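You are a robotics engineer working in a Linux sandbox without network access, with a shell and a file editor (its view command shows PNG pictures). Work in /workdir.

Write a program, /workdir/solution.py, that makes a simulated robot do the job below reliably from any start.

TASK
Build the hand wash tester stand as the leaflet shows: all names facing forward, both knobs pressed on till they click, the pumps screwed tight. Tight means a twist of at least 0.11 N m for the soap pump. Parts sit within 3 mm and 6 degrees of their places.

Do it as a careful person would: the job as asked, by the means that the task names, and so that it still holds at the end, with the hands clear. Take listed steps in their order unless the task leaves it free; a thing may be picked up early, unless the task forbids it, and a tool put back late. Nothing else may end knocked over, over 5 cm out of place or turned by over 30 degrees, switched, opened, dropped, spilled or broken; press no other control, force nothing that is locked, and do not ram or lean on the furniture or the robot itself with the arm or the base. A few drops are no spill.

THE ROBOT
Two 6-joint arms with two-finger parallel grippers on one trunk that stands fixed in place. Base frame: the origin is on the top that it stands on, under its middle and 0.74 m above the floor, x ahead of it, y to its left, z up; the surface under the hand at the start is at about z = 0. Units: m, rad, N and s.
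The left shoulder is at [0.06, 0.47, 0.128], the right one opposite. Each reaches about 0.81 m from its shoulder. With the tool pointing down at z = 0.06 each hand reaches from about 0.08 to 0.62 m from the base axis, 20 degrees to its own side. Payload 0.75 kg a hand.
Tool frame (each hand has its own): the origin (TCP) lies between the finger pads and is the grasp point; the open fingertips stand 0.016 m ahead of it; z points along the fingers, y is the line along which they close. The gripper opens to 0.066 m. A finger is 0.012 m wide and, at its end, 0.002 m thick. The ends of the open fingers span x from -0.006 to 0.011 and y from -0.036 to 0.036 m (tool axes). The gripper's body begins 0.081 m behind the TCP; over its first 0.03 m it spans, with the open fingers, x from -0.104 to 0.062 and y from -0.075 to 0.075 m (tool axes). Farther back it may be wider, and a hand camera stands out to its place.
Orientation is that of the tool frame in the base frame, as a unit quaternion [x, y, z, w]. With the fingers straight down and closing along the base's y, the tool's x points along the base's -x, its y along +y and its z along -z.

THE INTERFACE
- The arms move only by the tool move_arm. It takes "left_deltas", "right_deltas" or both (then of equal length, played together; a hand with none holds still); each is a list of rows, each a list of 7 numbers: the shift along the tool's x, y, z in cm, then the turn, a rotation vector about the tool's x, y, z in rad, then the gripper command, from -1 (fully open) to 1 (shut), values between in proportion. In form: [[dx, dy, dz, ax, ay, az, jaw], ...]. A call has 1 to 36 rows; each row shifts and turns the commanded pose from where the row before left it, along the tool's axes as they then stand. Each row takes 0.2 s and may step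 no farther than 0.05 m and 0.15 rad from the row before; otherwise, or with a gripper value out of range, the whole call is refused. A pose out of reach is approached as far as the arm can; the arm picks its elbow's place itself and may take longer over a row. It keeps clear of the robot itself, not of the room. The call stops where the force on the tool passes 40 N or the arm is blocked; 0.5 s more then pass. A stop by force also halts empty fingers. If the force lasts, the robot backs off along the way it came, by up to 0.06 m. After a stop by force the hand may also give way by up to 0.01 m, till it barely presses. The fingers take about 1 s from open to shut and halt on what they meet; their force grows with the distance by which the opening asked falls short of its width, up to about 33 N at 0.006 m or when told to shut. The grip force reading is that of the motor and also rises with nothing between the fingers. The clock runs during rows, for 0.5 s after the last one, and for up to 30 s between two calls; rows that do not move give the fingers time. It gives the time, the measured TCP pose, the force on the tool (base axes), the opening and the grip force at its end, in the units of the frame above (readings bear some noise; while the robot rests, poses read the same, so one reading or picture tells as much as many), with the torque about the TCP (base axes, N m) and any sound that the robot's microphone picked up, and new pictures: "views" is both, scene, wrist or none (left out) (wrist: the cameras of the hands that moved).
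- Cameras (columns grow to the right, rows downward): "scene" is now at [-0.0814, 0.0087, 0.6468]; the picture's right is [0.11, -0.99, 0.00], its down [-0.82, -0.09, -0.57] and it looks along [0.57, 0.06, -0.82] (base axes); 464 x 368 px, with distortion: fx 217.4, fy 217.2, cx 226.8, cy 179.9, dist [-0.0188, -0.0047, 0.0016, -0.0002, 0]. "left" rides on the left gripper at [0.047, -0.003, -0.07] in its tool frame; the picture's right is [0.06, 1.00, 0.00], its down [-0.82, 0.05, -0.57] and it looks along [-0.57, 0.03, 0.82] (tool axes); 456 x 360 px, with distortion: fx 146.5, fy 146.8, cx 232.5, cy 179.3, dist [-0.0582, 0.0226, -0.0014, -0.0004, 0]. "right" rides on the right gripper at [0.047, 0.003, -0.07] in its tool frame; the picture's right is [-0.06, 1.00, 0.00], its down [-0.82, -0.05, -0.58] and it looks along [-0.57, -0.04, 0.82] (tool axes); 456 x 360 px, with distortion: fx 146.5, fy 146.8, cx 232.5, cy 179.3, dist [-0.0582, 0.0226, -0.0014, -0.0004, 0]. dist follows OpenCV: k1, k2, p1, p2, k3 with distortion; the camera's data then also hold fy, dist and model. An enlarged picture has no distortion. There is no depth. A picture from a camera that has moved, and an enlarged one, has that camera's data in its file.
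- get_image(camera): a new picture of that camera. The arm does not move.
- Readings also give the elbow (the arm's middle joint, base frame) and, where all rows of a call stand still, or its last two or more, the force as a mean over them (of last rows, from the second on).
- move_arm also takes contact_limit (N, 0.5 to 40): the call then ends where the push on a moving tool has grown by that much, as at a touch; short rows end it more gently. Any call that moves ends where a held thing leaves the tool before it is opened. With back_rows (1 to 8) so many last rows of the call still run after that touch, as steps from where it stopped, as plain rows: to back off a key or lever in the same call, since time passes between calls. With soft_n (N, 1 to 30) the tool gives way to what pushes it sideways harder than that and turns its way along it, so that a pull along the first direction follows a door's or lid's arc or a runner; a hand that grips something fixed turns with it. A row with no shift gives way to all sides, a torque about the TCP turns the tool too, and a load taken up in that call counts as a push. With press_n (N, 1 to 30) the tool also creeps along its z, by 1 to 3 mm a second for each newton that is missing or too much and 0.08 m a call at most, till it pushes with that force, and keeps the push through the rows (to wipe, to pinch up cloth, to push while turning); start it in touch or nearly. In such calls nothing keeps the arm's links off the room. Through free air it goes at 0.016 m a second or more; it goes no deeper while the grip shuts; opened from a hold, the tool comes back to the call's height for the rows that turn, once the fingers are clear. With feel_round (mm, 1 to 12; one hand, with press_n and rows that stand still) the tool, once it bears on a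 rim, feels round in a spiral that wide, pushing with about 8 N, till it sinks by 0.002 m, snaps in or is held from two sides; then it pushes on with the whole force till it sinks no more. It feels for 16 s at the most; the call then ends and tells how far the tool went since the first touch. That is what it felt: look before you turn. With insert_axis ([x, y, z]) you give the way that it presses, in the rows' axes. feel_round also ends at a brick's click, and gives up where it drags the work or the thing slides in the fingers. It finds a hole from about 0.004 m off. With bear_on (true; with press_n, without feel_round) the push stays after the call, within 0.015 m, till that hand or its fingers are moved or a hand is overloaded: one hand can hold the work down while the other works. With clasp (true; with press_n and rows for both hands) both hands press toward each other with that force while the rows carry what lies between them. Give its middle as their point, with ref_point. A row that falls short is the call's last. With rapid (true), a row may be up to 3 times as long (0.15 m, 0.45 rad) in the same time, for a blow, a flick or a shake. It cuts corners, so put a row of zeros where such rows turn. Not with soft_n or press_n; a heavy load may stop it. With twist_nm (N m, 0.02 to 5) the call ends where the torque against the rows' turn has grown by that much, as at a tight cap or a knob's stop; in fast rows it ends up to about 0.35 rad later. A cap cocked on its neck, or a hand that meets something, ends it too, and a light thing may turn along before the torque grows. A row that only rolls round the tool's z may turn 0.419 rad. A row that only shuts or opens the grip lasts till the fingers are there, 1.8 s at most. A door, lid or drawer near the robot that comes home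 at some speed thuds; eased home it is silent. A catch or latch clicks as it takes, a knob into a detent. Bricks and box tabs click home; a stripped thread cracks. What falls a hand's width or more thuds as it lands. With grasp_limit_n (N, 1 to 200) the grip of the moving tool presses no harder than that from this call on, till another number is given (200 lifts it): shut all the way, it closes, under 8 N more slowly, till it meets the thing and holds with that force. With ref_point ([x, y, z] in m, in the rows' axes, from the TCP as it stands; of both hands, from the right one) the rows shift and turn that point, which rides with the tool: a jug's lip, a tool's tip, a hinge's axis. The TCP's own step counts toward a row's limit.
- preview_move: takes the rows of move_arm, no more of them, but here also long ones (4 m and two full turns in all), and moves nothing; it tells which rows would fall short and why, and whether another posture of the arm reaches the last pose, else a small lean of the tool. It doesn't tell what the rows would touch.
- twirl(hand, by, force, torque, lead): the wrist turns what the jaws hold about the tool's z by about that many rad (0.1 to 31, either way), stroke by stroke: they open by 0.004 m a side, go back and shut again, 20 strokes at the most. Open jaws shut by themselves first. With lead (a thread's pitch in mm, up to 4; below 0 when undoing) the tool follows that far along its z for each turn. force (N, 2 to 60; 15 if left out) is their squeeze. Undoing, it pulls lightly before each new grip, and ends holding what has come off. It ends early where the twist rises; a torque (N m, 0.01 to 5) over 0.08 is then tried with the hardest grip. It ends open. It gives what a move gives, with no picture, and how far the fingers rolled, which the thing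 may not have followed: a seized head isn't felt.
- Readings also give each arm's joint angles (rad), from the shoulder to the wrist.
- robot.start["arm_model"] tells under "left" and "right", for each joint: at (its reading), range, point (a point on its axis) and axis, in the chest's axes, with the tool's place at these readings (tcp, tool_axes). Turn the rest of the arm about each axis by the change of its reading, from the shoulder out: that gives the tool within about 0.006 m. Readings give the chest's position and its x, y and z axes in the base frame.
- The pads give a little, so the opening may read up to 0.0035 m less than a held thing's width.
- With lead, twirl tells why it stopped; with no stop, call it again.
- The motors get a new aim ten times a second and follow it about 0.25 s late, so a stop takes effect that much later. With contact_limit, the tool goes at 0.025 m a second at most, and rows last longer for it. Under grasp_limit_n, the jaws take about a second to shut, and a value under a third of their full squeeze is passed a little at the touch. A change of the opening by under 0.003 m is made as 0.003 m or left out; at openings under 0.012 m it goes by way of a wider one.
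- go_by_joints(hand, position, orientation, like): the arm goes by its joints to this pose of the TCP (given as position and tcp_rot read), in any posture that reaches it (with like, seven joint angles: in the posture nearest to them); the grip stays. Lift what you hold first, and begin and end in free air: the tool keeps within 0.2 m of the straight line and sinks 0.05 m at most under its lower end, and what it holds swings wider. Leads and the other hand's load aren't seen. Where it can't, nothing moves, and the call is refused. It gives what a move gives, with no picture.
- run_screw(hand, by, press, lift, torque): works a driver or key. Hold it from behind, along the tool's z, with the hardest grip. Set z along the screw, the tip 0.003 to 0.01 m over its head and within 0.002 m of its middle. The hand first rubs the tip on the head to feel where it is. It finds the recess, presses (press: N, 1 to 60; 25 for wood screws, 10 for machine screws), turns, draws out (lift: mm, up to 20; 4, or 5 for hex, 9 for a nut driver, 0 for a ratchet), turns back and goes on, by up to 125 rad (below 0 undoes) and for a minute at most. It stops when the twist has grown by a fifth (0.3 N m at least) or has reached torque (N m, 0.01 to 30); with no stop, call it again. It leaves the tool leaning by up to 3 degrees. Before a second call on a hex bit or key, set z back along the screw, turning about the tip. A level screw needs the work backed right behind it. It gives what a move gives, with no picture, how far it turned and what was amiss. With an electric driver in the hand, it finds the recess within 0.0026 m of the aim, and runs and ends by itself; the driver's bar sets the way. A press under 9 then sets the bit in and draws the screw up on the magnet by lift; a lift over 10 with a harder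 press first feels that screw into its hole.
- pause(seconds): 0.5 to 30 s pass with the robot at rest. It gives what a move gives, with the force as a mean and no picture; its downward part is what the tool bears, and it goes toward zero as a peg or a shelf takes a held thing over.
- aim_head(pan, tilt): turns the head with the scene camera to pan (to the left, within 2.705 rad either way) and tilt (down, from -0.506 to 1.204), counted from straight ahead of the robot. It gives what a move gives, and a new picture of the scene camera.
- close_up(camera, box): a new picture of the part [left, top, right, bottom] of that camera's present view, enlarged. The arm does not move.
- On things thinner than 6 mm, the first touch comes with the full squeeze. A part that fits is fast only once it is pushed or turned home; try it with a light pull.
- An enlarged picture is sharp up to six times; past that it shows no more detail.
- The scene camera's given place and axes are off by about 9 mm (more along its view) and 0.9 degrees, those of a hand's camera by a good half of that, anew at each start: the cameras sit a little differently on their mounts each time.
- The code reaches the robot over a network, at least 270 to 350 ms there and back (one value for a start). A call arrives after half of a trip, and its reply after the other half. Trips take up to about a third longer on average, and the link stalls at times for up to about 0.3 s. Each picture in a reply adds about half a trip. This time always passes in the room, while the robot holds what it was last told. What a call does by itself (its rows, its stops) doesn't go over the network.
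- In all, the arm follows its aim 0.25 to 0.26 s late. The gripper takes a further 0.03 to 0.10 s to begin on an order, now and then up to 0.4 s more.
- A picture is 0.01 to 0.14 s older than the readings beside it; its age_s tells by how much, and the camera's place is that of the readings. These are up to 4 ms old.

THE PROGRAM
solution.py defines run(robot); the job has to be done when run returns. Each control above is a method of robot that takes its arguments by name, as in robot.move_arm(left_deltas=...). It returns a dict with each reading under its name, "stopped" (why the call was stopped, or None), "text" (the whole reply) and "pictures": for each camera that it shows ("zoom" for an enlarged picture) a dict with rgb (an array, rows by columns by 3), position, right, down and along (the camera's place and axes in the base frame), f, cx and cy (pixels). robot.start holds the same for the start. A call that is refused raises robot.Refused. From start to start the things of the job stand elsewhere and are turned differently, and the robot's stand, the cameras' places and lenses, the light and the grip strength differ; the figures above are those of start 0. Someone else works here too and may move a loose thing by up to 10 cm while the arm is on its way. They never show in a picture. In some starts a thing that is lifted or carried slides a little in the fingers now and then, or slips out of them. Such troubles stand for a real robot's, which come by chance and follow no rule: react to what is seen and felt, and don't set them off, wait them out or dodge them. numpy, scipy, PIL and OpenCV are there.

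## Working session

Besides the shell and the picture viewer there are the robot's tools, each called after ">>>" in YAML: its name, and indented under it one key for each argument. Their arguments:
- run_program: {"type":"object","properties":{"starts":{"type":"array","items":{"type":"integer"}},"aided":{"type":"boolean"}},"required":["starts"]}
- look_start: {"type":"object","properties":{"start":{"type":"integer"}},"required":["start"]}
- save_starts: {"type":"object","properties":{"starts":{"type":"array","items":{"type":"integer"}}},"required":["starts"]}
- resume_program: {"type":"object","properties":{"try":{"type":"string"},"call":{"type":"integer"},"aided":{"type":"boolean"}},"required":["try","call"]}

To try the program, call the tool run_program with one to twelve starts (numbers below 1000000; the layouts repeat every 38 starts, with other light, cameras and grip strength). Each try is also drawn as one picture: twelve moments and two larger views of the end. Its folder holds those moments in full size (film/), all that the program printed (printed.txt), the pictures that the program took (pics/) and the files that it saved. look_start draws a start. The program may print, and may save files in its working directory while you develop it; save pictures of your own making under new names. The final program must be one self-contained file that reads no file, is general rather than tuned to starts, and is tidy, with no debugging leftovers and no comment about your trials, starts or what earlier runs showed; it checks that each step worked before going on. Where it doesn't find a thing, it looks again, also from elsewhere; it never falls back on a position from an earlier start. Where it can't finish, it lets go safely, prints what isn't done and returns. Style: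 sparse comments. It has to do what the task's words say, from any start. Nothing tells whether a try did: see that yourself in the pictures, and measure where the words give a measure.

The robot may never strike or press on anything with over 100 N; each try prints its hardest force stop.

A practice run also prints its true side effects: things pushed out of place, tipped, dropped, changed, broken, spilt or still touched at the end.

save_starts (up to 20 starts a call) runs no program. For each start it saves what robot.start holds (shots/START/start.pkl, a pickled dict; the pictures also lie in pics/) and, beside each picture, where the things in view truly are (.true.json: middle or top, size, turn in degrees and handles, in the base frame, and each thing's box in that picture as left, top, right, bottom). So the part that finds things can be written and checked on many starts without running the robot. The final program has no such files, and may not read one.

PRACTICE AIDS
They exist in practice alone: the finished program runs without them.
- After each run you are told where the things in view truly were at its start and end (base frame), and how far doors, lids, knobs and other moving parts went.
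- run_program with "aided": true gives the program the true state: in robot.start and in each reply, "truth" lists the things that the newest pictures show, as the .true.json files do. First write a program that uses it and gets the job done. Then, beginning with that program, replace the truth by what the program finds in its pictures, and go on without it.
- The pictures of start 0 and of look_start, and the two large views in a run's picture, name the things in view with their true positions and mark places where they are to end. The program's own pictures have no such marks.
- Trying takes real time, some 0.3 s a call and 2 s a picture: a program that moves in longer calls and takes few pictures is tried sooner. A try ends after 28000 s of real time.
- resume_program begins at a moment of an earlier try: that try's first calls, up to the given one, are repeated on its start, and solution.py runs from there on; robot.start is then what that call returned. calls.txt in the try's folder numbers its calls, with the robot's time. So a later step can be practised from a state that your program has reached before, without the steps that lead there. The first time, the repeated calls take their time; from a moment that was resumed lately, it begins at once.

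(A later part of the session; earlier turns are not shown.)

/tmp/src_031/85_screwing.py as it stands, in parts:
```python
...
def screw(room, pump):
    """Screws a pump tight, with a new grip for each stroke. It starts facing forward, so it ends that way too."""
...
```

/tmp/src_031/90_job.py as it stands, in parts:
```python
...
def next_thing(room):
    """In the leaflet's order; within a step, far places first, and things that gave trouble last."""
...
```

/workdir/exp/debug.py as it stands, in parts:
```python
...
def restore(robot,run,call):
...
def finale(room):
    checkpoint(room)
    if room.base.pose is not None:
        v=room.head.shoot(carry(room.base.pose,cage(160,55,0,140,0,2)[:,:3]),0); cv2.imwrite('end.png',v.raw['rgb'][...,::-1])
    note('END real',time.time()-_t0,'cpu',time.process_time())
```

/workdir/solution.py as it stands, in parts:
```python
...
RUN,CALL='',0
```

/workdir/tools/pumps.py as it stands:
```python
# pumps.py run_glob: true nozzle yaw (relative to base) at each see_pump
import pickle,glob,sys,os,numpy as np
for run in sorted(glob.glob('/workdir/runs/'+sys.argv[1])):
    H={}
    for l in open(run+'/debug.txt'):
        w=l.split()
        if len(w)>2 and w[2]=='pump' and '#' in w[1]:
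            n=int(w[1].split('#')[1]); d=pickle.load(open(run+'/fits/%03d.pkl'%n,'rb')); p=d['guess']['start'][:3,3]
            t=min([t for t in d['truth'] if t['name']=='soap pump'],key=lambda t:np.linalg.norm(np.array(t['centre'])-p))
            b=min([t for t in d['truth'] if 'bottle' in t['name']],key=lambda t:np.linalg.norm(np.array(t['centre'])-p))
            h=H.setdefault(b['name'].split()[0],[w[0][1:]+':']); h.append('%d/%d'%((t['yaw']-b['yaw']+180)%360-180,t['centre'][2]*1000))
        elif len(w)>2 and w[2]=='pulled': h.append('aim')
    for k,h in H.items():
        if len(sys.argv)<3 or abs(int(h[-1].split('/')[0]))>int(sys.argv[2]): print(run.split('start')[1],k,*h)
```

```bash
cd /workdir; cat tools/dbg.sh; tools/dbg.sh 031_start87 520 600 | cut -c1-200 | tail -60
```

```text
#!/bin/sh
# dbg.sh run_start [from-call] [to-call]
awk -v a=${2:-0} -v b=${3:-99999} '{n=substr($1,2)+0} n>=a && n<=b' /workdir/runs/$1/debug.txt | sed -E 's/(base.*\]) \[.*\]$/\1/; s/ +/ /g; s/\[ /[/g; s/([0-9]\.[0-9])[0-9]([] ])/\1\2/g; s/^\[([0-9]+) [0-9]+s\]/\1/' | cut -c1-220
522#196 base 0.735 389 [-0.5 2.9 -0.7 -0.5 -0.2 -0.4]
522 CHECKPOINT 522
524#197 base 0.855 371 [-0.4 0.2 -1.1 -0.0 -0.3 0.2]
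525#198 pump 0.679 0.708 [0.5 -1.7 5.6 -9.9 0.8 8.8]
528 at grasp [-0.4 1.1 -1.6 0.3 -0.0 -0.0]
529 collar 28.7 [-0.4 0.8 -1.1] -1.329 0.0 True
531 pulled 8.599 [1.7, -3.1, -0.1]
533 before [-2.3 -1.2 4.3 -0.4 -0.4 0.0]
534 >> move_arm {'press_n': 10, 'feel_round': 6} the left: [0.005, -0.0013, -0.0057] | stopped in row 3 (left hand): SANK.
535 felt [3.3 -2.9 -1.3 -0.6 -0.9 0.1] 28.6
538#199 base 0.9 355 [-0.2 -0.4 0.8 0.2 0.6 -0.3]
539#200 pump 0.875 0.985 [-0.4 0.3 -1.0 -0.3 0.1 -2.9]
542 at grasp [-0.9 0.0 0.8 0.1 0.1 0.0]
543 collar 29.1 [-0.5 -0.4 1.5] -0.052 0.0 False
546 rolled 4.155 4.155 [0.4 -2.8 0.7] 0.02
549#201 base 0.798 281 [0.1 0.2 0.0 0. -0.1 0.1]
550#202 pump 0.857 0.954 [0.6 0.0 -0.3 -0.6 -0.2 0.7]
554 at grasp [-0.9 1. -0.0 0.1 -0.0 0.0]
555 collar 29.1 [-1.3 1.3 1.4] 2.089 4.143 False
558 rolled 5.854 9.997 [-0.5 -1.5 0.8] 0.02
561#203 base 0.859 298 [0.3 0.2 0.6 -0.2 -0.6 -0.0]
562#204 pump 0.778 0.848 [1.2 -0.0 -0.9 -0.2 0.3 0.5 ]
565 at grasp [0.8 0.0 1.7 0.0 -0.2 0.2]
566 collar 29.1 [0.7 0.0 1.7] 2.526 9.988 False
568 rolled 2.265 12.254 [1.4 -1. 1.7] -0.01
571 rolled 0.523 12.776 [1.6 -1.2 1.3] 0.09
572 >> move_arm {'press_n': 3, 'twist_nm': 0.24, 'ref_point': [0.003, 0.0, 0.0]} stopped in row 10 (left hand): the torque grew by the amount asked.
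573 rolled 0.2 13.017 [2.3 -1.3 1.2] -0.01
574 >> move_arm {'press_n': 3, 'twist_nm': 0.24, 'ref_point': [0.003, 0.0, 0.0]} stopped in row 3 (left hand): the torque grew by the amount asked.
575 rolled 0.011 13.028 [2.5 -1.6 1.1] 0.04
578#205 base 0.929 329 [-0.3 -0.3 -0.4 -0.0 0.2 -0.2 ]
579#206 pump 0.905 0.805 [0.7 -0.1 -1.5 0.0 -0.3 11.2]
581#207 base 0.796 370 [0.7 -1.0 2.3 0.0 0.2 0.1]
581 CHECKPOINT 581
581 detour -7.7 191
581 take pump right [0.4 -0.2 0.0] [0.0 0.1 -0.9]
583#208 measure pump 0.848 1.0 [1.7 2.4 0.6 0.8 -0.8 -0.1]
585 at grasp [1.3 -1.1 -0.1 -0.2 0.0 -0.2]
586 gripped pump 3.1 26.0
588#209 held pump 0.706 24 [0.5 -0.1 0.8 0. -0.0 0.0]
588 detour -5.323 11
588 stage [0.1 0.0 0.0]
591#210 held pump 0.588 20 [-0.0 -0.0 0.1 0. -0.0 0.0]
597#211 measure pump 0.933 1.0 [-4.8 4.3 -3.6 0.3 -17.5 -0.3 ]
599#212 base 0.828 375 [-0.0 -0.2 0.0 -0.0 0.0 0.0]
600#213 measure pump 0.809 1.0 [-0.7 0.8 0.8 3.1 7.6 -0.8 ]
600 CHECKPOINT 600
600 take pump left [0.1 0. 0.0] [-0.2 -0.5 -0.8]
```

```bash
cd /workdir; for s in "030_start79 678 760" "031_start82 487 560" "031_start92 516 590"; do echo "== $s"; tools/dbg.sh $s | grep -E "rolled|>>|pump [0-9]|collar" | cut -c1-140 | head -24; done; python tools/pumps.py '031*' | tail -50 | cut -c1-200
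```

```text
== 030_start79 678 760
678#230 pump 0.915 0.948 [0.4 0.5 0.0 -0.1 -0.3 -0.3]
682 collar 29.0 [1.2 -0.4 1.8] -2.187 0.0 True
692#232 pump 0.867 0.885 [0.8 0.0 -1.1 -0.2 0.3 -0.8]
696 collar 29.0 [0.7 -2.1 -1. ] -0.015 0.0 False
699 rolled 5.287 5.287 [2.4 -0.6 -1.8] 0.06
703#234 pump 0.867 0.8 [0.3 0.6 -0.5 -0.1 -0.1 0.0]
708 collar 29.2 [1.2 -0.6 0.5] 0.981 5.287 False
711 rolled 5.859 11.146 [1.0 0.1 -0.2 ] 0.02
715#236 pump 0.867 0.908 [-0.2 0.5 -0.3 -0.1 -0.1 1.4 ]
719 collar 29.2 [-0.5 -1.6 0.0] 1.4 11.121 False
721 rolled 1.139 12.2 [-0.5 -0.0 0.0] 0.03
724 rolled 0.5 12.771 [-0.6 -0.3 -0.1] 0.04
725 >> move_arm {'press_n': 3, 'twist_nm': 0.24, 'ref_point': [0.003, 0.0, 0.0]} stopped in row 8 (right hand): the torque grew by the amoun
726 rolled 0.153 12.924 [-0.6 -0.2 -0.3] 0.02
727 >> move_arm {'press_n': 3, 'twist_nm': 0.24, 'ref_point': [0.003, 0.0, 0.0]} stopped in row 3 (right hand): the torque grew by the amoun
728 rolled 0.025 12.948 [-0.8 -0.4 -0.1] 0.02
732#238 pump 0.857 0.925 [-0.7 -0.2 -0.6 0.0 -0.2 3.8]
== 031_start82 487 560
487#186 pump 0.906 0.938 [0.8 0.2 -1.7 0.0 0.4 -1.3]
491 collar 28.8 [-0.3 -1.1 -0.2] -1.769 0.0 True
501#188 pump 0.923 0.963 [0.9 0.3 -1.2 -0.0 -0.3 -0.5]
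505 collar 29.0 [-0.7 -1.0 0.0] -0.009 0.0 False
508 rolled 5.327 5.327 [0.4 -0.7 -0.5] -0.02
512#190 pump 0.844 0.8 [1.3 0.4 -1.0 0.3 0.2 0.9]
517 collar 29.0 [-1.7 -0.2 -0.7] 0.964 5.3 False
520 rolled 5.845 11.156 [0.2 -0.4 -1.0] -0.01
524#192 pump 0.875 0.8 [-0.0 0.5 -0.9 0.1 0.1 0.5]
528 collar 29.0 [-0.3 -0.8 -0.6] 1.411 11.146 False
530 rolled 1.111 12.257 [0.0 0.0 -0.7 ] 0.0
533 rolled 0.516 12.773 [0.5 -0.3 -0.8] 0.07
534 >> move_arm {'press_n': 3, 'twist_nm': 0.24, 'ref_point': [0.003, 0.0, 0.0]} stopped in row 6 (right hand): the torque grew by the amoun
535 rolled 0.109 12.882 [0.1 -0.2 -1.0] 0.04
536 >> move_arm {'press_n': 3, 'twist_nm': 0.24, 'ref_point': [0.003, 0.0, 0.0]} stopped in row 3 (right hand): the torque grew by the amoun
537 rolled 0.016 12.899 [0.6 -0.1 -0.8] 0.01
541#194 pump 0.866 0.9 [0.2 -0.1 -1.3 0.3 0.5 3.6]
545#196 measure pump 0.848 1.0 [-0.3 -0.3 -0.2 -0.0 2.0 0.3]
548 gripped pump 28.8 33.2
550#197 held pump 0.565 78 [-0.0 -0.0 0.3 -0.0 0.0 0.1]
552#198 held pump 0.619 86 [0.0 0.1 0.4 -0.0 -0.0 0.1]
554#200 held pump 0.604 64 [-0.2 -0.1 0.2 -0. -0.0 -0. ]
== 031_start92 516 590
516#200 pump 0.734 0.828 [0.8 0.9 -0.9 0.2 0.0 4.1]
520 collar 28.9 [1.3 -0.1 -0.1] -1.411 0.0 True
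525 >> move_arm {'press_n': 10, 'feel_round': 6} the left: [0.0038, -0.0001, -0.0051] | stopped in row 3 (left hand): SANK.
530#202 pump 0.923 0.954 [-0.0 -0.4 -1.2 -0.0 0.2 0.1]
534 collar 29.3 [-0.9 0.9 1.3] 0.003 0.0 False
537 rolled 4.214 4.214 [0.9 -1.8 0.4] -0.01
541#204 pump 0.855 0.877 [1.5 0.0 0.0 -0.4 0.4 1.2]
546 collar 29.3 [0.1 0.2 3.3] 2.094 4.193 False
549 rolled 5.867 10.0 [1.5 -0.4 2.2 ] 0.0
553#206 pump 0.797 0.818 [1.0 -0.1 -0.3 -0.4 0.2 0.6]
557 collar 29.3 [2.2 2.3 3.1] 2.521 10.049 False
559 rolled 2.195 12.244 [2.2 0.7 2.8] -0.08
562 rolled 0.528 12.772 [2.5 0.6 2.2] 0.06
563 >> move_arm {'press_n': 3, 'twist_nm': 0.24, 'ref_point': [0.003, 0.0, 0.0]} stopped in row 8 (left hand): the torque grew by the amount
564 rolled 0.172 12.944 [3.2 0.5 2.2] 0.01
565 >> move_arm {'press_n': 3, 'twist_nm': 0.24, 'ref_point': [0.003, 0.0, 0.0]} stopped in row 3 (left hand): the torque grew by the amount
566 rolled 0.018 12.962 [3.4 0.4 2.2] -0.01
570#208 pump 0.905 0.728 [0.8 0.0 -0.7 0.0 0.0 10.8]
574#210 measure pump 0.851 1.0 [-0.4 -0.7 -1.5 2.6 3.6 1.3]
577 gripped pump 28.9 28.8
579#211 held pump 0.679 89 [0.2 -0.2 0.7 0. 0.0 -0.0]
582#212 held pump 0.883 113 [-1.0 -0.1 1.5 0.0 -1.5 -0.0]
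584#214 held pump 0.817 107 [0.0 -0.0 0.0 -0. -0.0 0.0]
586#216 held pump 0.701 54 [0.0 -0.1 -0.0 -0. -0.0 0. ]
119 pink 378: -65/85 aim 2/85 115/82 141/78 0/77
119 yellow 454: -50/85 aim -1/85 111/82 136/78 0/77
119 purple 529: -146/85 aim -1/85 48/81 73/77 -1/77
119 green 604: -96/85 aim 0/85 108/82 132/78 -1/77
122 pink 407: -76/85 aim -1/85 107/82 132/78 -4/77
122 yellow 483: -83/85 aim -1/85 105/82 130/78 -1/77
122 green 558: -92/85 aim 0/85 45/81 69/77 -3/77
122 purple 673: -116/85 aim -1/85 42/81 67/77 -2/77
124 pink 411: -80/85 aim 1/85 129/82 154/78 1/77
124 green 520: -107/85 aim -1/85 62/81 88/78 -4/77
124 purple 595: -111/85 aim -3/85 59/81 82/77 -2/77
124 yellow 689: -107/85 aim 0/85 124/82 149/78 0/77
127 pink 475: -85/85 aim -1/85 119/82 143/78 -2/77
127 purple 551: -133/85 aim 0/85 50/81 74/77 -1/77
127 yellow 626: -68/85 aim -6/85 aim 1/85 115/82 140/78 2/77
127 green 715: -120/85 aim -3/84 55/81 81/77 1/77
128 yellow 378: 65/85 aim 0/85 111/82 133/78 0/77
128 pink 457: 179/85 aim 0/85 58/81 82/77 0/77
128 purple 532: 112/85 aim 10/85 aim 0/85 119/82 144/78 -3/77
128 green 639: 53/85 aim 1/84 114/82 137/78 4/77
131 pink 356: -60/85 aim -4/85 119/82 146/78 -3/77
131 green 441: -88/85 aim -2/85 55/81 78/77 -1/77
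131 purple 519: -69/85 aim 1/85 51/81 74/77 -2/77
131 yellow 595: -70/85 aim -4/85 115/82 141/78 -2/77
132 pink 381: -63/85 aim 0/85 120/82 145/78 0/77
132 green 456: -125/85 aim -1/85 112/82 138/78 -1/77
132 yellow 531: -101/85 aim 3/86 aim 15/85 aim 1/85 116/82 141/78 2/77
132 purple 652: -94/85 aim -3/85 57/81 82/77 -3/77
133 yellow 392: -178/84 aim 1/85 111/82 136/78 -2/77
133 green 467: -92/85 aim -1/85 106/82 132/78 1/77
133 pink 552: -72/85 aim -3/85 113/82 139/78 -3/77
133 purple 647: -27/85 aim -1/85 -127/83 -105/79 46/77 -1/77
77 purple 360: -112/85 aim -1/85 48/81 72/77 -1/77
77 pink 438: -100/85 aim -1/85 118/82 143/78 -2/77
77 yellow 513: -81/85 aim -8/85 aim -1/85 114/82 139/78 -1/77
77 green 602: -96/85 aim -2/85 50/81 77/77 -5/77
82 pink 412: -89/85 aim -1/85 123/82 148/78 -1/77
82 green 487: -102/85 aim 0/85 55/81 81/78 -15/77
82 yellow 564: -100/85 aim 2/85 119/82 145/78 2/77
82 purple 658: -102/85 aim 0/85 51/81 77/77 -3/77
87 pink 375: -42/85 aim -2/85 123/82 149/78 -1/77
87 purple 450: -114/85 aim -1/85 49/81 75/77 -1/77
87 yellow 525: -76/85 aim -3/85 120/82 146/78 -22/77
87 green 629: -133/85 aim -6/85 aim 3/85 52/81 78/77 1/77
92 pink 360: 90/85 aim 3/85 128/82 154/78 4/77
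92 yellow 439: -98/85 aim -3/85 123/82 150/78 -2/77
92 green 516: -81/85 aim 0/85 120/82 146/78 -15/77
92 purple 596: -7/85 aim 3/85 62/81 86/77 4/77
```

```bash
cd /workdir; for s in 031_start119 031_start122 031_start128; do echo "== $s"; tools/dbg.sh $s 350 900 | grep -E "rolled|twist_nm" | sed -E "s/>> move_arm.*stopped in/ stop/; s/: the torque.*//" | awk '{ if ($2=="rolled" && $4<12) next; print }' | cut -c1-70 | paste - - - - - | cut -c1-260; done
```

```text
== 031_start119
421 rolled 2.096 12.244 [-1.1 -1.9 -0.0] 0.01	423  stop row 14 (left hand)	424 rolled 0.3 12.615 [-2.1 -1.3 0.2 ] 0.01	425  stop row 4 (left hand)	426 rolled 0.031 12.646 [-2.2 -1.3 0.2] -0.01
497 rolled 2.072 12.252 [-0.1 -1.1 -0.3] 0.04	499  stop row 13 (left hand)	500 rolled 0.335 12.587 [-0.4 -0.4 -0.5] 0.01	501  stop row 3 (left hand)	502 rolled 0.017 12.604 [-0.6 -0.6 -0.6] 0.06
572 rolled 0.973 12.253 [2.8 1.1 1.7] 0.03	574  stop row 14 (right hand)	575 rolled 0.3 12.604 [3.9 0.6 1.8] 0.01	576  stop row 4 (right hand)	577 rolled 0.024 12.628 [4.1 0.3 1.9] 0.03
647 rolled 1.999 12.249 [-0.3 -1.3 -1.4] 0.04	649  stop row 14 (left hand)	650 rolled 0.366 12.615 [-0.7 -1.1 -1.5 ] -0.03	651  stop row 4 (left hand)	652 rolled 0.027 12.642 [-0.9 -1.0 -1.6] 0.02
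== 031_start122
450 rolled 2.018 12.246 [-1.0 -1.8 0.6 ] 0.04	452  stop row 14 (left hand)	453 rolled 0.3 12.615 [-1.5 -1.0 0.6] 0.0	454  stop row 4 (left hand)	455 rolled 0.035 12.651 [-1.3 -1.2 0.6] -0.03
526 rolled 1.9 12.244 [-0.7 -0.3 -0.2] 0.0	528  stop row 14 (left hand)	529 rolled 0.367 12.611 [-0.6 -0.3 -0.0] -0.03	530  stop row 4 (left hand)	531 rolled 0.028 12.639 [-0.5 -0.6 -0.0] -0.02
601 rolled 0.875 12.254 [2.0 0.8 1.7] -0.01	603  stop row 16 (right hand)	604 rolled 0.409 12.663 [3.0 0.5 1.6] -0.02	605  stop row 3 (right hand)	606 rolled 0.032 12.696 [3.5 0.5 1.7] -0.02
716 rolled 0.854 12.253 [1.9 0.1 0.8 ] 0.03	718  stop row 13 (right hand)	719 rolled 0.364 12.617 [3.2 0.4 0.9 ] 0.01	720  stop row 3 (right hand)	721 rolled 0.019 12.636 [3.6 0.6 0.8] -0.06
== 031_start128
421 rolled 1.999 12.246 [1.3 -0.0 -2.4] 0.0	423  stop row 15 (left hand)	424 rolled 0.414 12.6 [2.5 -0.6 -2.6] -0.05	425  stop row 4 (left hand)	426 rolled 0.036 12.696 [2.9 -0.6 -2.6] -0.04
500 rolled 1.113 12.248 [1.7 1.2 0.2] -0.01	502  stop row 14 (right hand)	503 rolled 0.357 12.604 [2.6 0.9 0.2] -0.02	504  stop row 3 (right hand)	505 rolled 0.031 12.635 [2.7 0.7 0.3] 0.01
589 rolled 2.192 12.239 [2.0 -0.2 0.6] 0.0	591  stop row 15 (left hand)	592 rolled 0.419 12.658 [2.8 -0.7 0.1] -0.02	593  stop row 4 (left hand)	594 rolled 0.026 12.684 [3. -0.9 0.1] -0.04
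682 rolled 2.038 12.241 [-1.2 -3.0 -0.5] 0.02	684  stop row 12 (left hand)	685 rolled 0.307 12.549 [-1.6 -2.7 -0.6] -0.02	686  stop row 4 (left hand)	687 rolled 0.028 12.577 [-2.4 -2.7 -0.7] 0.06
```

```bash
cd /workdir; sed -n '/def press/,/^    def /p' src/30_arm.py; sed -n '/def grip/,/^    def /p' src/30_arm.py; grep -n "" runs/031_start87/calls.txt | sed -n '568,577p' | cut -c1-400
```

```text
    def press(self, force, angles=(0, 0, 0), axis=Z, **options):
        """Pushes straight down while the tool turns through the angles, then lets the push go."""
        reply = self.send(self.aim @ spin(axis, angles), press_n=force, insert_axis=(-self.pose[2, :3]).tolist(), **options)
        self.take_over()
        return reply

    def lean(self, force):
    def grip(self, opening, **options):
        self.jaw = np.clip(opening, 0, OPEN)
        return self.send([self.aim] * 3, **options)


568:568 1545.5 s go_by_joints
569:569 1547.0 s move_arm
570:570 1554.0 s move_arm
571:571 1555.0 s go_by_joints
572:572 1559.3 s move_arm
573:573 1560.3 s go_by_joints
574:574 1561.6 s move_arm
575:575 1562.7 s go_by_joints
576:576 1564.2 s move_arm
577:577 1566.7 s move_arm
```

```bash
cd /workdir; cat tools/mk.sh; ls exp; cat exp/res.py 2>/dev/null | head -40; cat src/90_job.py; cat src/30_arm.py
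```

```text
#!/bin/sh
# mk.sh eN [run call]
cd /workdir; (cat src/*.py exp/debug.py; echo "RUN,CALL='$2',${3:-0}"; cat exp/$1.py) > solution.py; python -m py_compile solution.py
cal1.pkl
cal1.py
cal2.py
cal3.py
cal4.py
cal5.py
debug.py
drop.py
e1.py
e10.py
e11.py
e2.py
e3.py
e4.py
e5.py
e6.py
e7.py
e8.py
e9.py
fing.py
full.py
geo1.py
geo2.py
lag.py
lib0.py
mounts.pkl
res.py
strip.py
def run(robot):
    room=restore(robot,RUN,CALL)
    if RUN<'021':
        for t in room.things: t.done=t.done or t.placed and t.kind is not PUMP
    carry_out(room); leave(room); finale(room)
# ---------------------------------------------------------------- the job

def get_ready(room):
    room.park()
    room.head.wide = View(room.link.call("aim_head", pan=0, tilt=1.0)["pictures"]["scene"])
    find_base(room)
    if not calibrate(room, room.base):
        raise Failed("the hands' pictures of the base don't agree")
    find_leaflet(room)
    room.ready = True


def count_knobs(room):
    """After a pop either knob may be loose, till as many clicks stand as there are knobs on."""
    knobs = [knob for knob in room.all(KNOB) if knob.placed]
    if room.link.clicks != sum(knob.done for knob in knobs):
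        for knob in knobs:
            knob.done = room.link.clicks >= len(knobs)


def next_thing(room):
    """In the leaflet's order; within a step, far places first, and things that gave trouble last."""
    for kind in PARTS + (BASE,):
        things = [thing for thing in room.all(kind) if not thing.done]
        if things:
            def rank(thing):
                far = carry(room.base.pose, thing.seat[:3, 3])[1] if kind.name_zone and room.base.pose is not None else 0
                return thing.failures + thing.detours - 3 * (thing.placed or thing.lost_at is not None), far
            return room.bearer.held if room.bearer else min(things, key=rank)


def work_on(room, thing):
    if room.bearer:
        check_base(room)
        see_held(room, room.bearer, room.bearer.shoot())
    else:
        refresh(room, thing)
    checkpoint(room)  # note(
    if thing is room.base:
        inspect(room, thing)
    elif not thing.placed:
        bring(room, thing)
    elif thing.kind is BAR:
        thing.done = True
    else:
        {KNOB: press_home, PUMP: screw}.get(thing.kind, check_name)(room, thing)


def recover(room):
    """Frees the hands after a failed step. A thing that is still held stays in the hand."""
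    for arm in room.arms:
        with suppress(Failed):
            arm.take_over()
            if arm.held:
                arm.grip(0)
                check_hold(arm)
        for _ in range(4 if arm.held else 2):
            with suppress(Failed):
                if arm.pose[2, 3] < 0.2:
                    if not arm.held and arm.jaw < arm.opening - 0.002:
                        arm.grip(arm.opening + NARROW)
                    arm.glide(shift(0.025 * Z) @ arm.pose if arm.held else arm.pose @ shift(-0.03 * Z))


def leave(room):
    """Puts down what is still held and takes the hands away."""
    arm = room.bearer
    if arm:
        with suppress(Failed):
            visit(room, arm, arm.origin)
            arm.glide(shift(-way_out(arm.held.kind, arm.origin @ arm.grasp)) @ arm.origin, step=0.005, contact_limit=18)
        with suppress(Failed):
            let_go(arm, 0.06)
    for arm in room.arms:
        with suppress(Failed):
            room.park(arm)


def carry_out(room):
    while thing := next_thing(room) if room.ready else room.base:
        if thing.failures + thing.detours > 14:
            return
        try:
            work_on(room, thing) if room.ready else get_ready(room)
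        except Failed as failure:
            print(f"{thing.name}: {failure}")
            note("FAILED", thing.name, str(failure))
            thing.failures += 1
            recover(room)
        count_knobs(room)


def run(robot):
    room = Room(robot)
    for arm in room.arms:
        arm.take_over()
    carry_out(room)
    leave(room)
    undone = [thing.name for thing in room.things if thing.kind in PARTS and not thing.done]
    print("The stand is built." if room.base.done else "Not done: " + ", ".join(undone + ["the last check"]))
    finale(room)  # note(
# ---------------------------------------------------------------- arms

UPPER, FORE, HAND = np.array([0.06, 0, 0.3]), 0.3, 0.1998
JOINT_LOW = np.array([-2.0, -1.2, 0.4, -2.9, 0.25, -2.97])
JOINT_HIGH = np.array([2.0, 1.17, 2.85, 2.9, 2.12, 2.97])
FRICTION = np.array([6.3, 11, 8.5, 2, 2.5, 6.5]) * 1e-3
YIELD = np.array([4.5, 4, 4, 10, 9, 15]) * 1e-3
OPEN = 0.066
PADS = 0.003 * X


def beads(a, b, r0, r1, n):
    return np.column_stack([np.linspace(a, b, n), np.linspace(r0, r1, n)]) * MM


FINGER_BALLS = np.vstack([beads((x0, 1, 15), (x1, 4.5, 3), 1.5, 4, 4) for x0, x1 in ((0, -2), (8, 8))]
                         + [beads((x0, 6.5, -4), (x1, 17, -52), 5.5, 15, 6) for x0, x1 in ((-3, -15), (8, 16))])
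HAND_BALLS = np.vstack([beads((x, -58, -94), (x, 58, -94), 17, 17, 8) for x in (-12, 12)]
                       + [beads((-19, y, -86), (19, y, -86), 8, 8, 3) for y in (-69, 69)]
                       + [beads((55, 0, -85), (40, 0, -88), 20, 16, 2), beads((0, 0, -120), (0, 0, -200), 40, 48, 3),
                          beads((-50, 0, -128), (-105, 0, -122), 30, 38, 3)])
UPPER_BALLS = np.vstack([beads((0, 0, 150), (0, 0, 300), 24, 24, 4), beads((60, 0, 300), (60, 0, 300), 55, 55, 1)])
FORE_BALLS = beads((0, 0, 60), (0, 0, 250), 38, 42, 4)


def place_balls(M, balls):
    centres = carry(M, balls[:, :3])
    return np.concatenate([centres, np.broadcast_to(balls[:, 3:], centres.shape[:-1] + (1,))], -1)


def hand_balls(opening):
    finger = FINGER_BALLS + [0, opening / 2, 0, 0]
    return np.vstack([finger, finger * [1, -1, 1, 1], HAND_BALLS])


class Link:
    """The connection to the robot: its latest readings, and how many clicks it has heard that no pop has undone."""

    def __init__(self, robot):
        self.robot, self.state, self.clicks = robot, robot.start, 0

    def call(self, name, **arguments):
        try:
            reply = getattr(self.robot, name)(**arguments)
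        except self.robot.Refused as refusal:
            raise Failed(f"{name} was refused: {refusal}")
        if "left_position" in reply:
            self.state = reply
        sounds = " ".join(line for line in reply["text"].splitlines() if "heard" in line)
        self.clicks += ("snap" in sounds or "click" in sounds) - ("pop" in sounds)
        return reply


class Camera:
    def __init__(self, link, name):
        self.link, self.name = link, name
        self.wide = View(link.robot.start["pictures"][name])
        self.error = np.eye(4)

    def eye(self):
        return self.wide.given @ self.error

    def locate(self, view):
        view.pose = view.given @ self.error
        return view

    def shoot(self, points=None, margin=8):
        """A picture, enlarged so that it just holds the given points."""
        if points is None:
            return self.locate(View(self.link.call("get_image", camera=self.name)["pictures"][self.name]))
        size = self.wide.size
        local = carry(inv(self.eye()), points)
        uv = np.clip(local[:, :2] / np.maximum(local[:, 2:], 0.005) * self.wide.focal + self.wide.centre, 0, size)
        low, high = uv.min(0) - margin, uv.max(0) + margin
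        half = size * np.clip(max((high - low) / size), 1 / 6, 0.98) / 2
        middle = np.clip((low + high) / 2, half, size - half)
        box = np.round([*(middle - half), *(middle + half)]).astype(int).tolist()
        return self.locate(View(self.link.call("close_up", camera=self.name, box=box)["pictures"]["zoom"]))


class Arm(Camera):
    """One arm and its camera. Joint angles and poses are the true ones, as far as calibration knows them."""

    def __init__(self, link, name):
        super().__init__(link, name)
        self.side = 1 if name == "left" else -1
        self.shoulder = np.array([0.06, 0.47 * self.side, 0.128])
        self.zero = np.zeros(6)
        self.mount = self.nominal_mount = inv(self.read_pose()) @ self.wide.given
        self.aim = None
        self.jaw = OPEN
        self.bias = np.zeros(6)
        self.held = self.grasp = self.origin = None

    def reading(self, key):
        return self.link.state[f"{self.name}_{key}"]

    def read_pose(self):
        return frame(Rotation.from_quat(self.reading("tcp_rot")).as_matrix(), self.reading("position"))

    @property
    def q(self):
        return self.solve(self.read_pose()) + self.zero

    @property
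    def pose(self):
        return self.tool(self.q)

    @property
    def opening(self):
        return self.reading("grip_width")

    def links(self, q):
        q = np.moveaxis(q, -1, 0)
        upper = shift(self.shoulder) @ spin(Z, q[0]) @ spin(Y, q[1])
        fore = upper @ shift(UPPER) @ spin(Y, q[2])
        return upper, fore, fore @ shift(FORE * Z) @ spin(Z, q[3]) @ spin(Y, q[4]) @ spin(Z, q[5]) @ shift(HAND * Z)

    def tool(self, q):
        return self.links(q)[2]

    def solve(self, M):
        wrist = M[..., :3, 3] - HAND * M[..., :3, 2] - self.shoulder
        a, crank, d = norm(UPPER), np.arctan2(UPPER[0], UPPER[2]), norm(wrist, axis=-1)
        lean = between(wrist, Z) - np.arccos(np.clip((a * a + d * d - FORE ** 2) / (2 * a * d), -1, 1))
        bend = np.pi - np.arccos(np.clip((a * a + FORE ** 2 - d * d) / (2 * a * FORE), -1, 1))
        N = spin(Y, -lean - bend) @ spin(Z, -heading(wrist)) @ M
        return np.stack([heading(wrist), lean - crank, bend + crank, np.arctan2(N[..., 1, 2], N[..., 0, 2]),
                         np.arccos(np.clip(N[..., 2, 2], -1, 1)), np.arctan2(N[..., 2, 1], -N[..., 2, 0])], -1)

    @staticmethod
    def leeway(q):
        return np.minimum(q - JOINT_LOW, JOINT_HIGH - q).min(-1)

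    def balls(self, q, opening):
        upper, fore, tool = self.links(q)
        return np.concatenate([place_balls(tool, hand_balls(opening)), place_balls(upper, UPPER_BALLS),
                               place_balls(fore, FORE_BALLS)], -2)

    def sag(self, q):
        """How far the weight of the arm turns the shoulder and the elbow past their commands."""
        upper, fore, tool = self.links(q)
        masses = [(0.8, carry(upper, [0.02, 0, 0.2])), (0.73, carry(fore, 0.185 * Z)), (0.66, carry(tool, -0.1 * Z))]
        sag = np.zeros(6)
        for joint, link in ((1, upper), (2, fore)):
            moment = sum(np.cross(at - link[:3, 3], -9.81 * mass * Z) for mass, at in masses[joint - 1:])
            sag[joint] = 0.003 * moment @ link[:3, 1]
        return sag

    def eye(self):
        return self.pose @ self.mount

    def locate(self, view):
        view.q = self.solve(view.given @ inv(self.nominal_mount)) + self.zero
        view.tool = self.tool(view.q)
        view.pose = view.tool @ self.mount
        view.fingers = [(solid, inv(self.mount) @ shift(side * self.opening / 2 * Y))
                        for side, finger in FINGERS.items() for solid in finger.solids]
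        return view

    def take_over(self):
        """Commands the present pose anew, so that the commanded pose is known."""
        self.aim = self.tool(self.q - self.zero - self.sag(self.q))
        self.link.call("go_by_joints", hand=self.name, position=self.aim[:3, 3].tolist(),
                       orientation=Rotation.from_matrix(self.aim[:3, :3]).as_quat().tolist(),
                       like=self.reading("joint angles"))

    def send(self, aims, **options):
        """Plays commanded poses. A stop is a failure, unless the hand is pressing."""
        rows, last = [], self.aim
        for aim in aims:
            step = inv(last) @ aim
            n = int(max(norm(step[:3, 3]) / 0.049, norm(rotvec(step[:3, :3])) / 0.149)) + 1
            for i in range(n):
                part = rotvec(step[:3, :3]) / n
                move = turn(-i * part) @ step[:3, 3] / n
                last = last @ frame(turn(part), move)
                rows.append(([*np.round([*move * 100, *part], 7).tolist(), float(1 - 2 * self.jaw / OPEN)], last))
        for first in range(0, len(rows), 36):
            chunk = rows[first:first + 36]
            reply = self.link.call("move_arm", **{f"{self.name}_deltas": [row for row, _ in chunk]}, **options)
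            self.aim = chunk[-1][1]
            if reply["stopped"]:
                self.aim = self.read_pose()
                if "press_n" not in options:
                    raise Failed(reply["stopped"])
                break
        return reply

    def command(self, q):
        return q - self.zero - self.sag(q) + self.bias

    def follow(self, path, dwell=1, **options):
        """Moves through joint angles, leading each joint by its sag and its friction."""
        last, aims, way = self.q, [], np.zeros(6)
        for q in path:
            way = np.clip(way + (q - last) / 0.002, -1, 1)
            aims.append(self.tool(self.command(q) + way * FRICTION))
            last = q
        return self.send(aims + aims[-1:] * dwell + [self.tool(self.command(last))], **options)

    def straight(self, start, goal, step):
        """Joint angles along a straight way of the tool."""
        twist = offset(start, goal, start[:3, 3])
        n = int(max(norm(twist[:3]) / step, norm(twist[3:]) / 0.1)) + 1
        path = self.solve(nudge(start, np.outer(np.arange(1, n + 1) / n, twist), start[:3, 3]))
        jump = np.abs(np.diff(np.vstack([self.solve(start), path]), axis=0)).max()
        if self.leeway(path).min() < min(self.leeway(self.solve(start)), 0) - 0.06 or jump > 1:
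            raise Failed(f"the {self.name} hand can't go straight there")
        return path

    def glide(self, *goals, step=0.012, start=None, **options):
        stops = [self.pose if start is None else start, *goals]
        return self.follow(np.vstack([self.straight(a, b, step) for a, b in zip(stops, goals)]), **options)

    def learn(self, goal):
        """Takes up what the last free move missed its goal by."""
        self.bias = np.clip(self.bias + 0.8 * (self.solve(goal) - self.q), -0.025, 0.025)

    def press(self, force, angles=(0, 0, 0), axis=Z, **options):
        """Pushes straight down while the tool turns through the angles, then lets the push go."""
        reply = self.send(self.aim @ spin(axis, angles), press_n=force, insert_axis=(-self.pose[2, :3]).tolist(), **options)
        self.take_over()
        return reply

    def lean(self, force):
        """Brings the force on the resting tool to this vector, by leading each joint as far as it will yield."""
        jacobian = (self.tool(self.q + 1e-4 * np.eye(6))[:, :3, 3] - self.pose[:3, 3]) / 1e-4
        lead = YIELD * (jacobian @ (self.reading("contact_force") - force))
        self.send(self.tool(self.solve(self.aim) + np.outer([0.25, 0.5, 0.75, 1], lead)))

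    def grip(self, opening, **options):
        self.jaw = np.clip(opening, 0, OPEN)
        return self.send([self.aim] * 3, **options)
```

```bash
cd /workdir
cat > exp/e12.py <<'EOF'
def run(robot):
    room=restore(robot,RUN,CALL)
    pump=next_thing(room); print(pump.name)
    screw(room,pump); finale(room)
EOF
tools/mk.sh e12 031_start87 522; sed -n '/def restore/,/^def /p;/def finale/,/^def /p' exp/debug.py; ls runs | tail -3
```

```text
def restore(robot,run,call):
    th,arms,err,wide=pickle.load(open('/workdir/runs/%s/cp_%d.pkl'%(run,call),'rb'))
    class R: start=pickle.load(open('/workdir/shots/4/start.pkl','rb'))
    room=Room(R); room.link.robot=robot; room.link.state=robot.start; _now[0]=call
    room.link.call('pause',seconds=.5); room.unseen=[]; room.ready=True
    for t,d in zip(room.things,th): t.__dict__.update(d)
    for a,d in zip(room.arms,arms): a.__dict__.update(d); a.wide=thawed(d['wide']); a.held=None if d['held'] is None else room.things[d['held']]
    room.head.error,room.head.wide=err,thawed(wide)
    return room
def pump_truth(room,t):
def finale(room):
    checkpoint(room)
    if room.base.pose is not None:
        v=room.head.shoot(carry(room.base.pose,cage(160,55,0,140,0,2)[:,:3]),0); cv2.imwrite('end.png',v.raw['rgb'][...,::-1])
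    note('END real',time.time()-_t0,'cpu',time.process_time())
031_start82
031_start87
031_start92
```

>>> resume_program:
  try: "031_start87"
  call: 522
  aided: true

```text
start 87: the program ran to its end; ended at 1607 s after 71 calls; force stops 0; side effects: none; picture: runs/032_start87/film.png
truly, at the start (base frame, m): tester base middle [0.325, -0.007, 0.048], turned -93.0 degrees; pink tester bottle middle [0.536, 0.299, 0.047], turned 50.0 degrees; pink scent tile middle [0.23, 0.0, 0.015], turned -167.0 degrees; yellow tester bottle middle [0.392, 0.211, 0.047], turned -173.0 degrees; yellow scent tile middle [0.206, 0.215, 0.015], turned 90.0 degrees; green tester bottle middle [0.269, 0.196, 0.047], turned 33.0 degrees; green scent tile middle [0.436, 0.323, 0.015], turned -130.0 degrees; purple tester bottle middle [0.483, 0.395, 0.047], turned -62.0 degrees; purple scent tile middle [0.1, 0.241, 0.015], turned -121.0 degrees; locking bar middle [0.437, -0.005, 0.015], turned -90.0 degrees; soap pump middle [0.486, -0.239, 0.019], turned -81.0 degrees; soap pump middle [0.276, -0.311, 0.019], turned 126.0 degrees; soap pump middle [0.12, -0.022, 0.019], turned 75.0 degrees; soap pump middle [0.194, -0.269, 0.019], turned 123.0 degrees; locking knob middle [0.224, 0.12, 0.009], turned 51.0 degrees; locking knob middle [0.456, -0.362, 0.009], turned -41.0 degrees
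truly, at the end (base frame, m): tester base middle [0.323, -0.007, 0.048], turned -93.0 degrees; pink tester bottle middle [0.343, 0.082, 0.055], turned -93.0 degrees; pink scent tile middle [0.292, 0.084, 0.031], turned -93.0 degrees; yellow tester bottle middle [0.34, 0.021, 0.055], turned -93.0 degrees; yellow scent tile middle [0.289, 0.024, 0.031], turned -93.0 degrees; green tester bottle middle [0.337, -0.038, 0.055], turned -93.0 degrees; green scent tile middle [0.287, -0.036, 0.031], turned -93.0 degrees; purple tester bottle middle [0.334, -0.098, 0.055], turned -93.0 degrees; purple scent tile middle [0.283, -0.095, 0.031], turned -93.0 degrees; locking bar middle [0.338, -0.009, 0.082], turned -93.0 degrees; soap pump middle [0.486, -0.239, 0.019], turned -81.0 degrees; soap pump middle [0.337, 0.082, 0.077], turned -95.0 degrees; soap pump middle [0.328, -0.098, 0.077], turned -94.0 degrees; soap pump middle [0.334, 0.022, 0.077], turned -93.0 degrees; locking knob middle [0.345, 0.128, 0.095], turned -43.0 degrees; locking knob middle [0.332, -0.144, 0.095], turned 120.0 degrees
pump
```

```bash
cd /workdir; tools/dbg.sh 032_start87 | cut -c1-130 | head -30; cat tools/pumps.py; for s in "030_start79 678 700" "031_start82 487 510" "031_start92 516 540" "031_start119 378 400" "031_start119 454 476" "031_start119 529 552"; do echo "== $s"; tools/dbg.sh $s | grep -E "before|felt|>>|pulled" | cut -c1-150; done
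```

```text
525#1 base 0.851 371 [-0.4 0.3 -0.9 -0.0 -0.3 0.2 ]
526#2 pump 0.618 0.818 [0.8 1.0 2.0 -2.6 1.1 10.5]
529 at grasp [-0.4 0.7 -0.2 0.3 0.2 -0.0]
530 collar 28.7 [0.1 0.0 0.0] -1.3 0.0 True
532 pulled 10.396 [2.1, -2.4, 0.7]
534 before [-2.1 0.4 4.8 -0.4 -0.1 -0.3]
535 >> move_arm {'press_n': 10, 'feel_round': 6} the left: [-0.0007, 0.0001, -0.0057] | stopped in row 3 (left hand): SANK.
536 felt [-1.3 -0.8 -1.0 -2.1 -1.7 -0.1 ] 28.9
539#3 base 0.874 424 [-0.3 0.0 0.1 0.0 0.4 -0.1]
540#4 pump 0.9 0.9 [-0.5 -0.4 -0.6 -0.3 0.3 -4.0]
543 at grasp [0.2 -0.2 1.9 -0.0 0.0 0.1]
544 collar 28.9 [0.3 -0.2 2. ] -0.0 0.0 True
546 pulled 8.586 [0.9, -1.1, -0.5]
548 before [-0.5 1.1 4.6 -0.4 -0.3 0.1]
549 >> move_arm {'press_n': 10, 'feel_round': 6} the left: [-0.0004, 0.0012, -0.0053]
550 felt [-0.4 0.9 -0.7 -0.9 -1.0 0.1] 28.7
553#5 base 0.903 337 [-0.1 0.1 0.6 0.1 0.1 -0.0]
554#6 pump 0.892 0.985 [-0.7 0.5 -0.9 -0.3 0.0 -1.8 ]
557 at grasp [-0.3 1.2 0.1 0.1 0.1 0.0]
558 collar 29.1 [-0.5 1.2 0.3] -0.031 0.0 False
561 rolled 4.174 4.174 [0.3 -1.0 -0.5] -0.04
564#7 base 0.791 291 [0.2 0.0 -0.7 0.0 0.2 0.1]
565#8 pump 0.857 0.938 [-0.1 0.2 -0.2 -0.5 -0.5 1.1]
569 at grasp [1.7 -1.3 3.4 -0.3 -0.4 0. ]
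570 collar 29.1 [1.2 -1.3 3.5] 2.098 4.154 False
573 rolled 5.872 10.026 [1.6 -3.2 2.4 ] 0.03
576#9 base 0.825 301 [0.3 0.1 0.9 -0.1 -0.7 -0.0]
577#10 pump 0.841 0.877 [1.3 -0.2 -0.7 -0.3 0.0 1.2]
580 at grasp [-0.1 1.0 -1.6 0.2 0.1 -0.2]
581 collar 28.9 [-0.2 1.0 -0.8] 2.5 10.005 False
# pumps.py run_glob: true nozzle yaw (relative to base) at each see_pump
import pickle,glob,sys,os,numpy as np
for run in sorted(glob.glob('/workdir/runs/'+sys.argv[1])):
    H={}
    for l in open(run+'/debug.txt'):
        w=l.split()
        if len(w)>2 and w[2]=='pump' and '#' in w[1]:
            n=int(w[1].split('#')[1]); d=pickle.load(open(run+'/fits/%03d.pkl'%n,'rb')); p=d['guess']['start'][:3,3]
            t=min([t for t in d['truth'] if t['name']=='soap pump'],key=lambda t:np.linalg.norm(np.array(t['centre'])-p))
            b=min([t for t in d['truth'] if 'bottle' in t['name']],key=lambda t:np.linalg.norm(np.array(t['centre'])-p))
            h=H.setdefault(b['name'].split()[0],[w[0][1:]+':']); h.append('%d/%d'%((t['yaw']-b['yaw']+180)%360-180,t['centre'][2]*1000))
        elif len(w)>2 and w[2]=='pulled': h.append('aim')
    for k,h in H.items():
        if len(sys.argv)<3 or abs(int(h[-1].split('/')[0]))>int(sys.argv[2]): print(run.split('start')[1],k,*h)
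== 030_start79 678 700
684 pulled 6.351 [1.0, 1.1, -1.6]
686 before [-0.1 -0.5 -0.3 0.0 -0.0 -0.5]
688 felt [0.3 0.2 -0.6 1.1 -0.6 -0.6] 29.0
== 031_start82 487 510
493 pulled 9.1 [0.9, 0.6, -1.2]
495 before [0.2 -0.0 0.7 0.2 -0.1 -0.0]
497 felt [1.9 1.4 0.0 1.0 -0.8 -0.0] 28.8
== 031_start92 516 540
522 pulled 11.157 [-1.5, 2.7, -1.5]
524 before [-0.2 0.2 4.8 -0.5 -0.4 -0.0]
525 >> move_arm {'press_n': 10, 'feel_round': 6} the left: [0.0038, -0.0001, -0.0051] | stopped in row 3 (left hand): SANK.
526 felt [4. -0.5 0.0 -0.9 -0.4 0.0] 28.9
== 031_start119 378 400
384 pulled 9.528 [1.1, 0.8, -0.4]
386 before [-0.9 -0.4 4.0 -0.3 -0.3 -0.1]
387 >> move_arm {'press_n': 10, 'feel_round': 6} the left: [-0.0041, 0.0033, -0.0047]
388 felt [-3.8 1.8 -0.7 -1.7 -1.9 0.1] 29.0
== 031_start119 454 476
460 pulled 9.688 [0.9, -1.1, 0.0]
462 before [-0.9 -1.8 4.7 -0.4 -0.1 -0.1]
463 >> move_arm {'press_n': 10, 'feel_round': 6} the left: [-0.0019, 0.0011, -0.0053]
464 felt [-1.8 -0.8 -0.7 -0.4 -1.3 0.5] 28.8
== 031_start119 529 552
535 pulled 8.509 [-0.7, 0.1, -0.4]
537 before [-0.5 0.9 4.9 0.4 -0.1 -0.0]
538 >> move_arm {'press_n': 10, 'feel_round': 6} the right: [-0.0009, 0.0029, -0.0051]
539 felt [-0.5 3.6 -0.0 0.1 -1.2 -0.1] 28.8
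```

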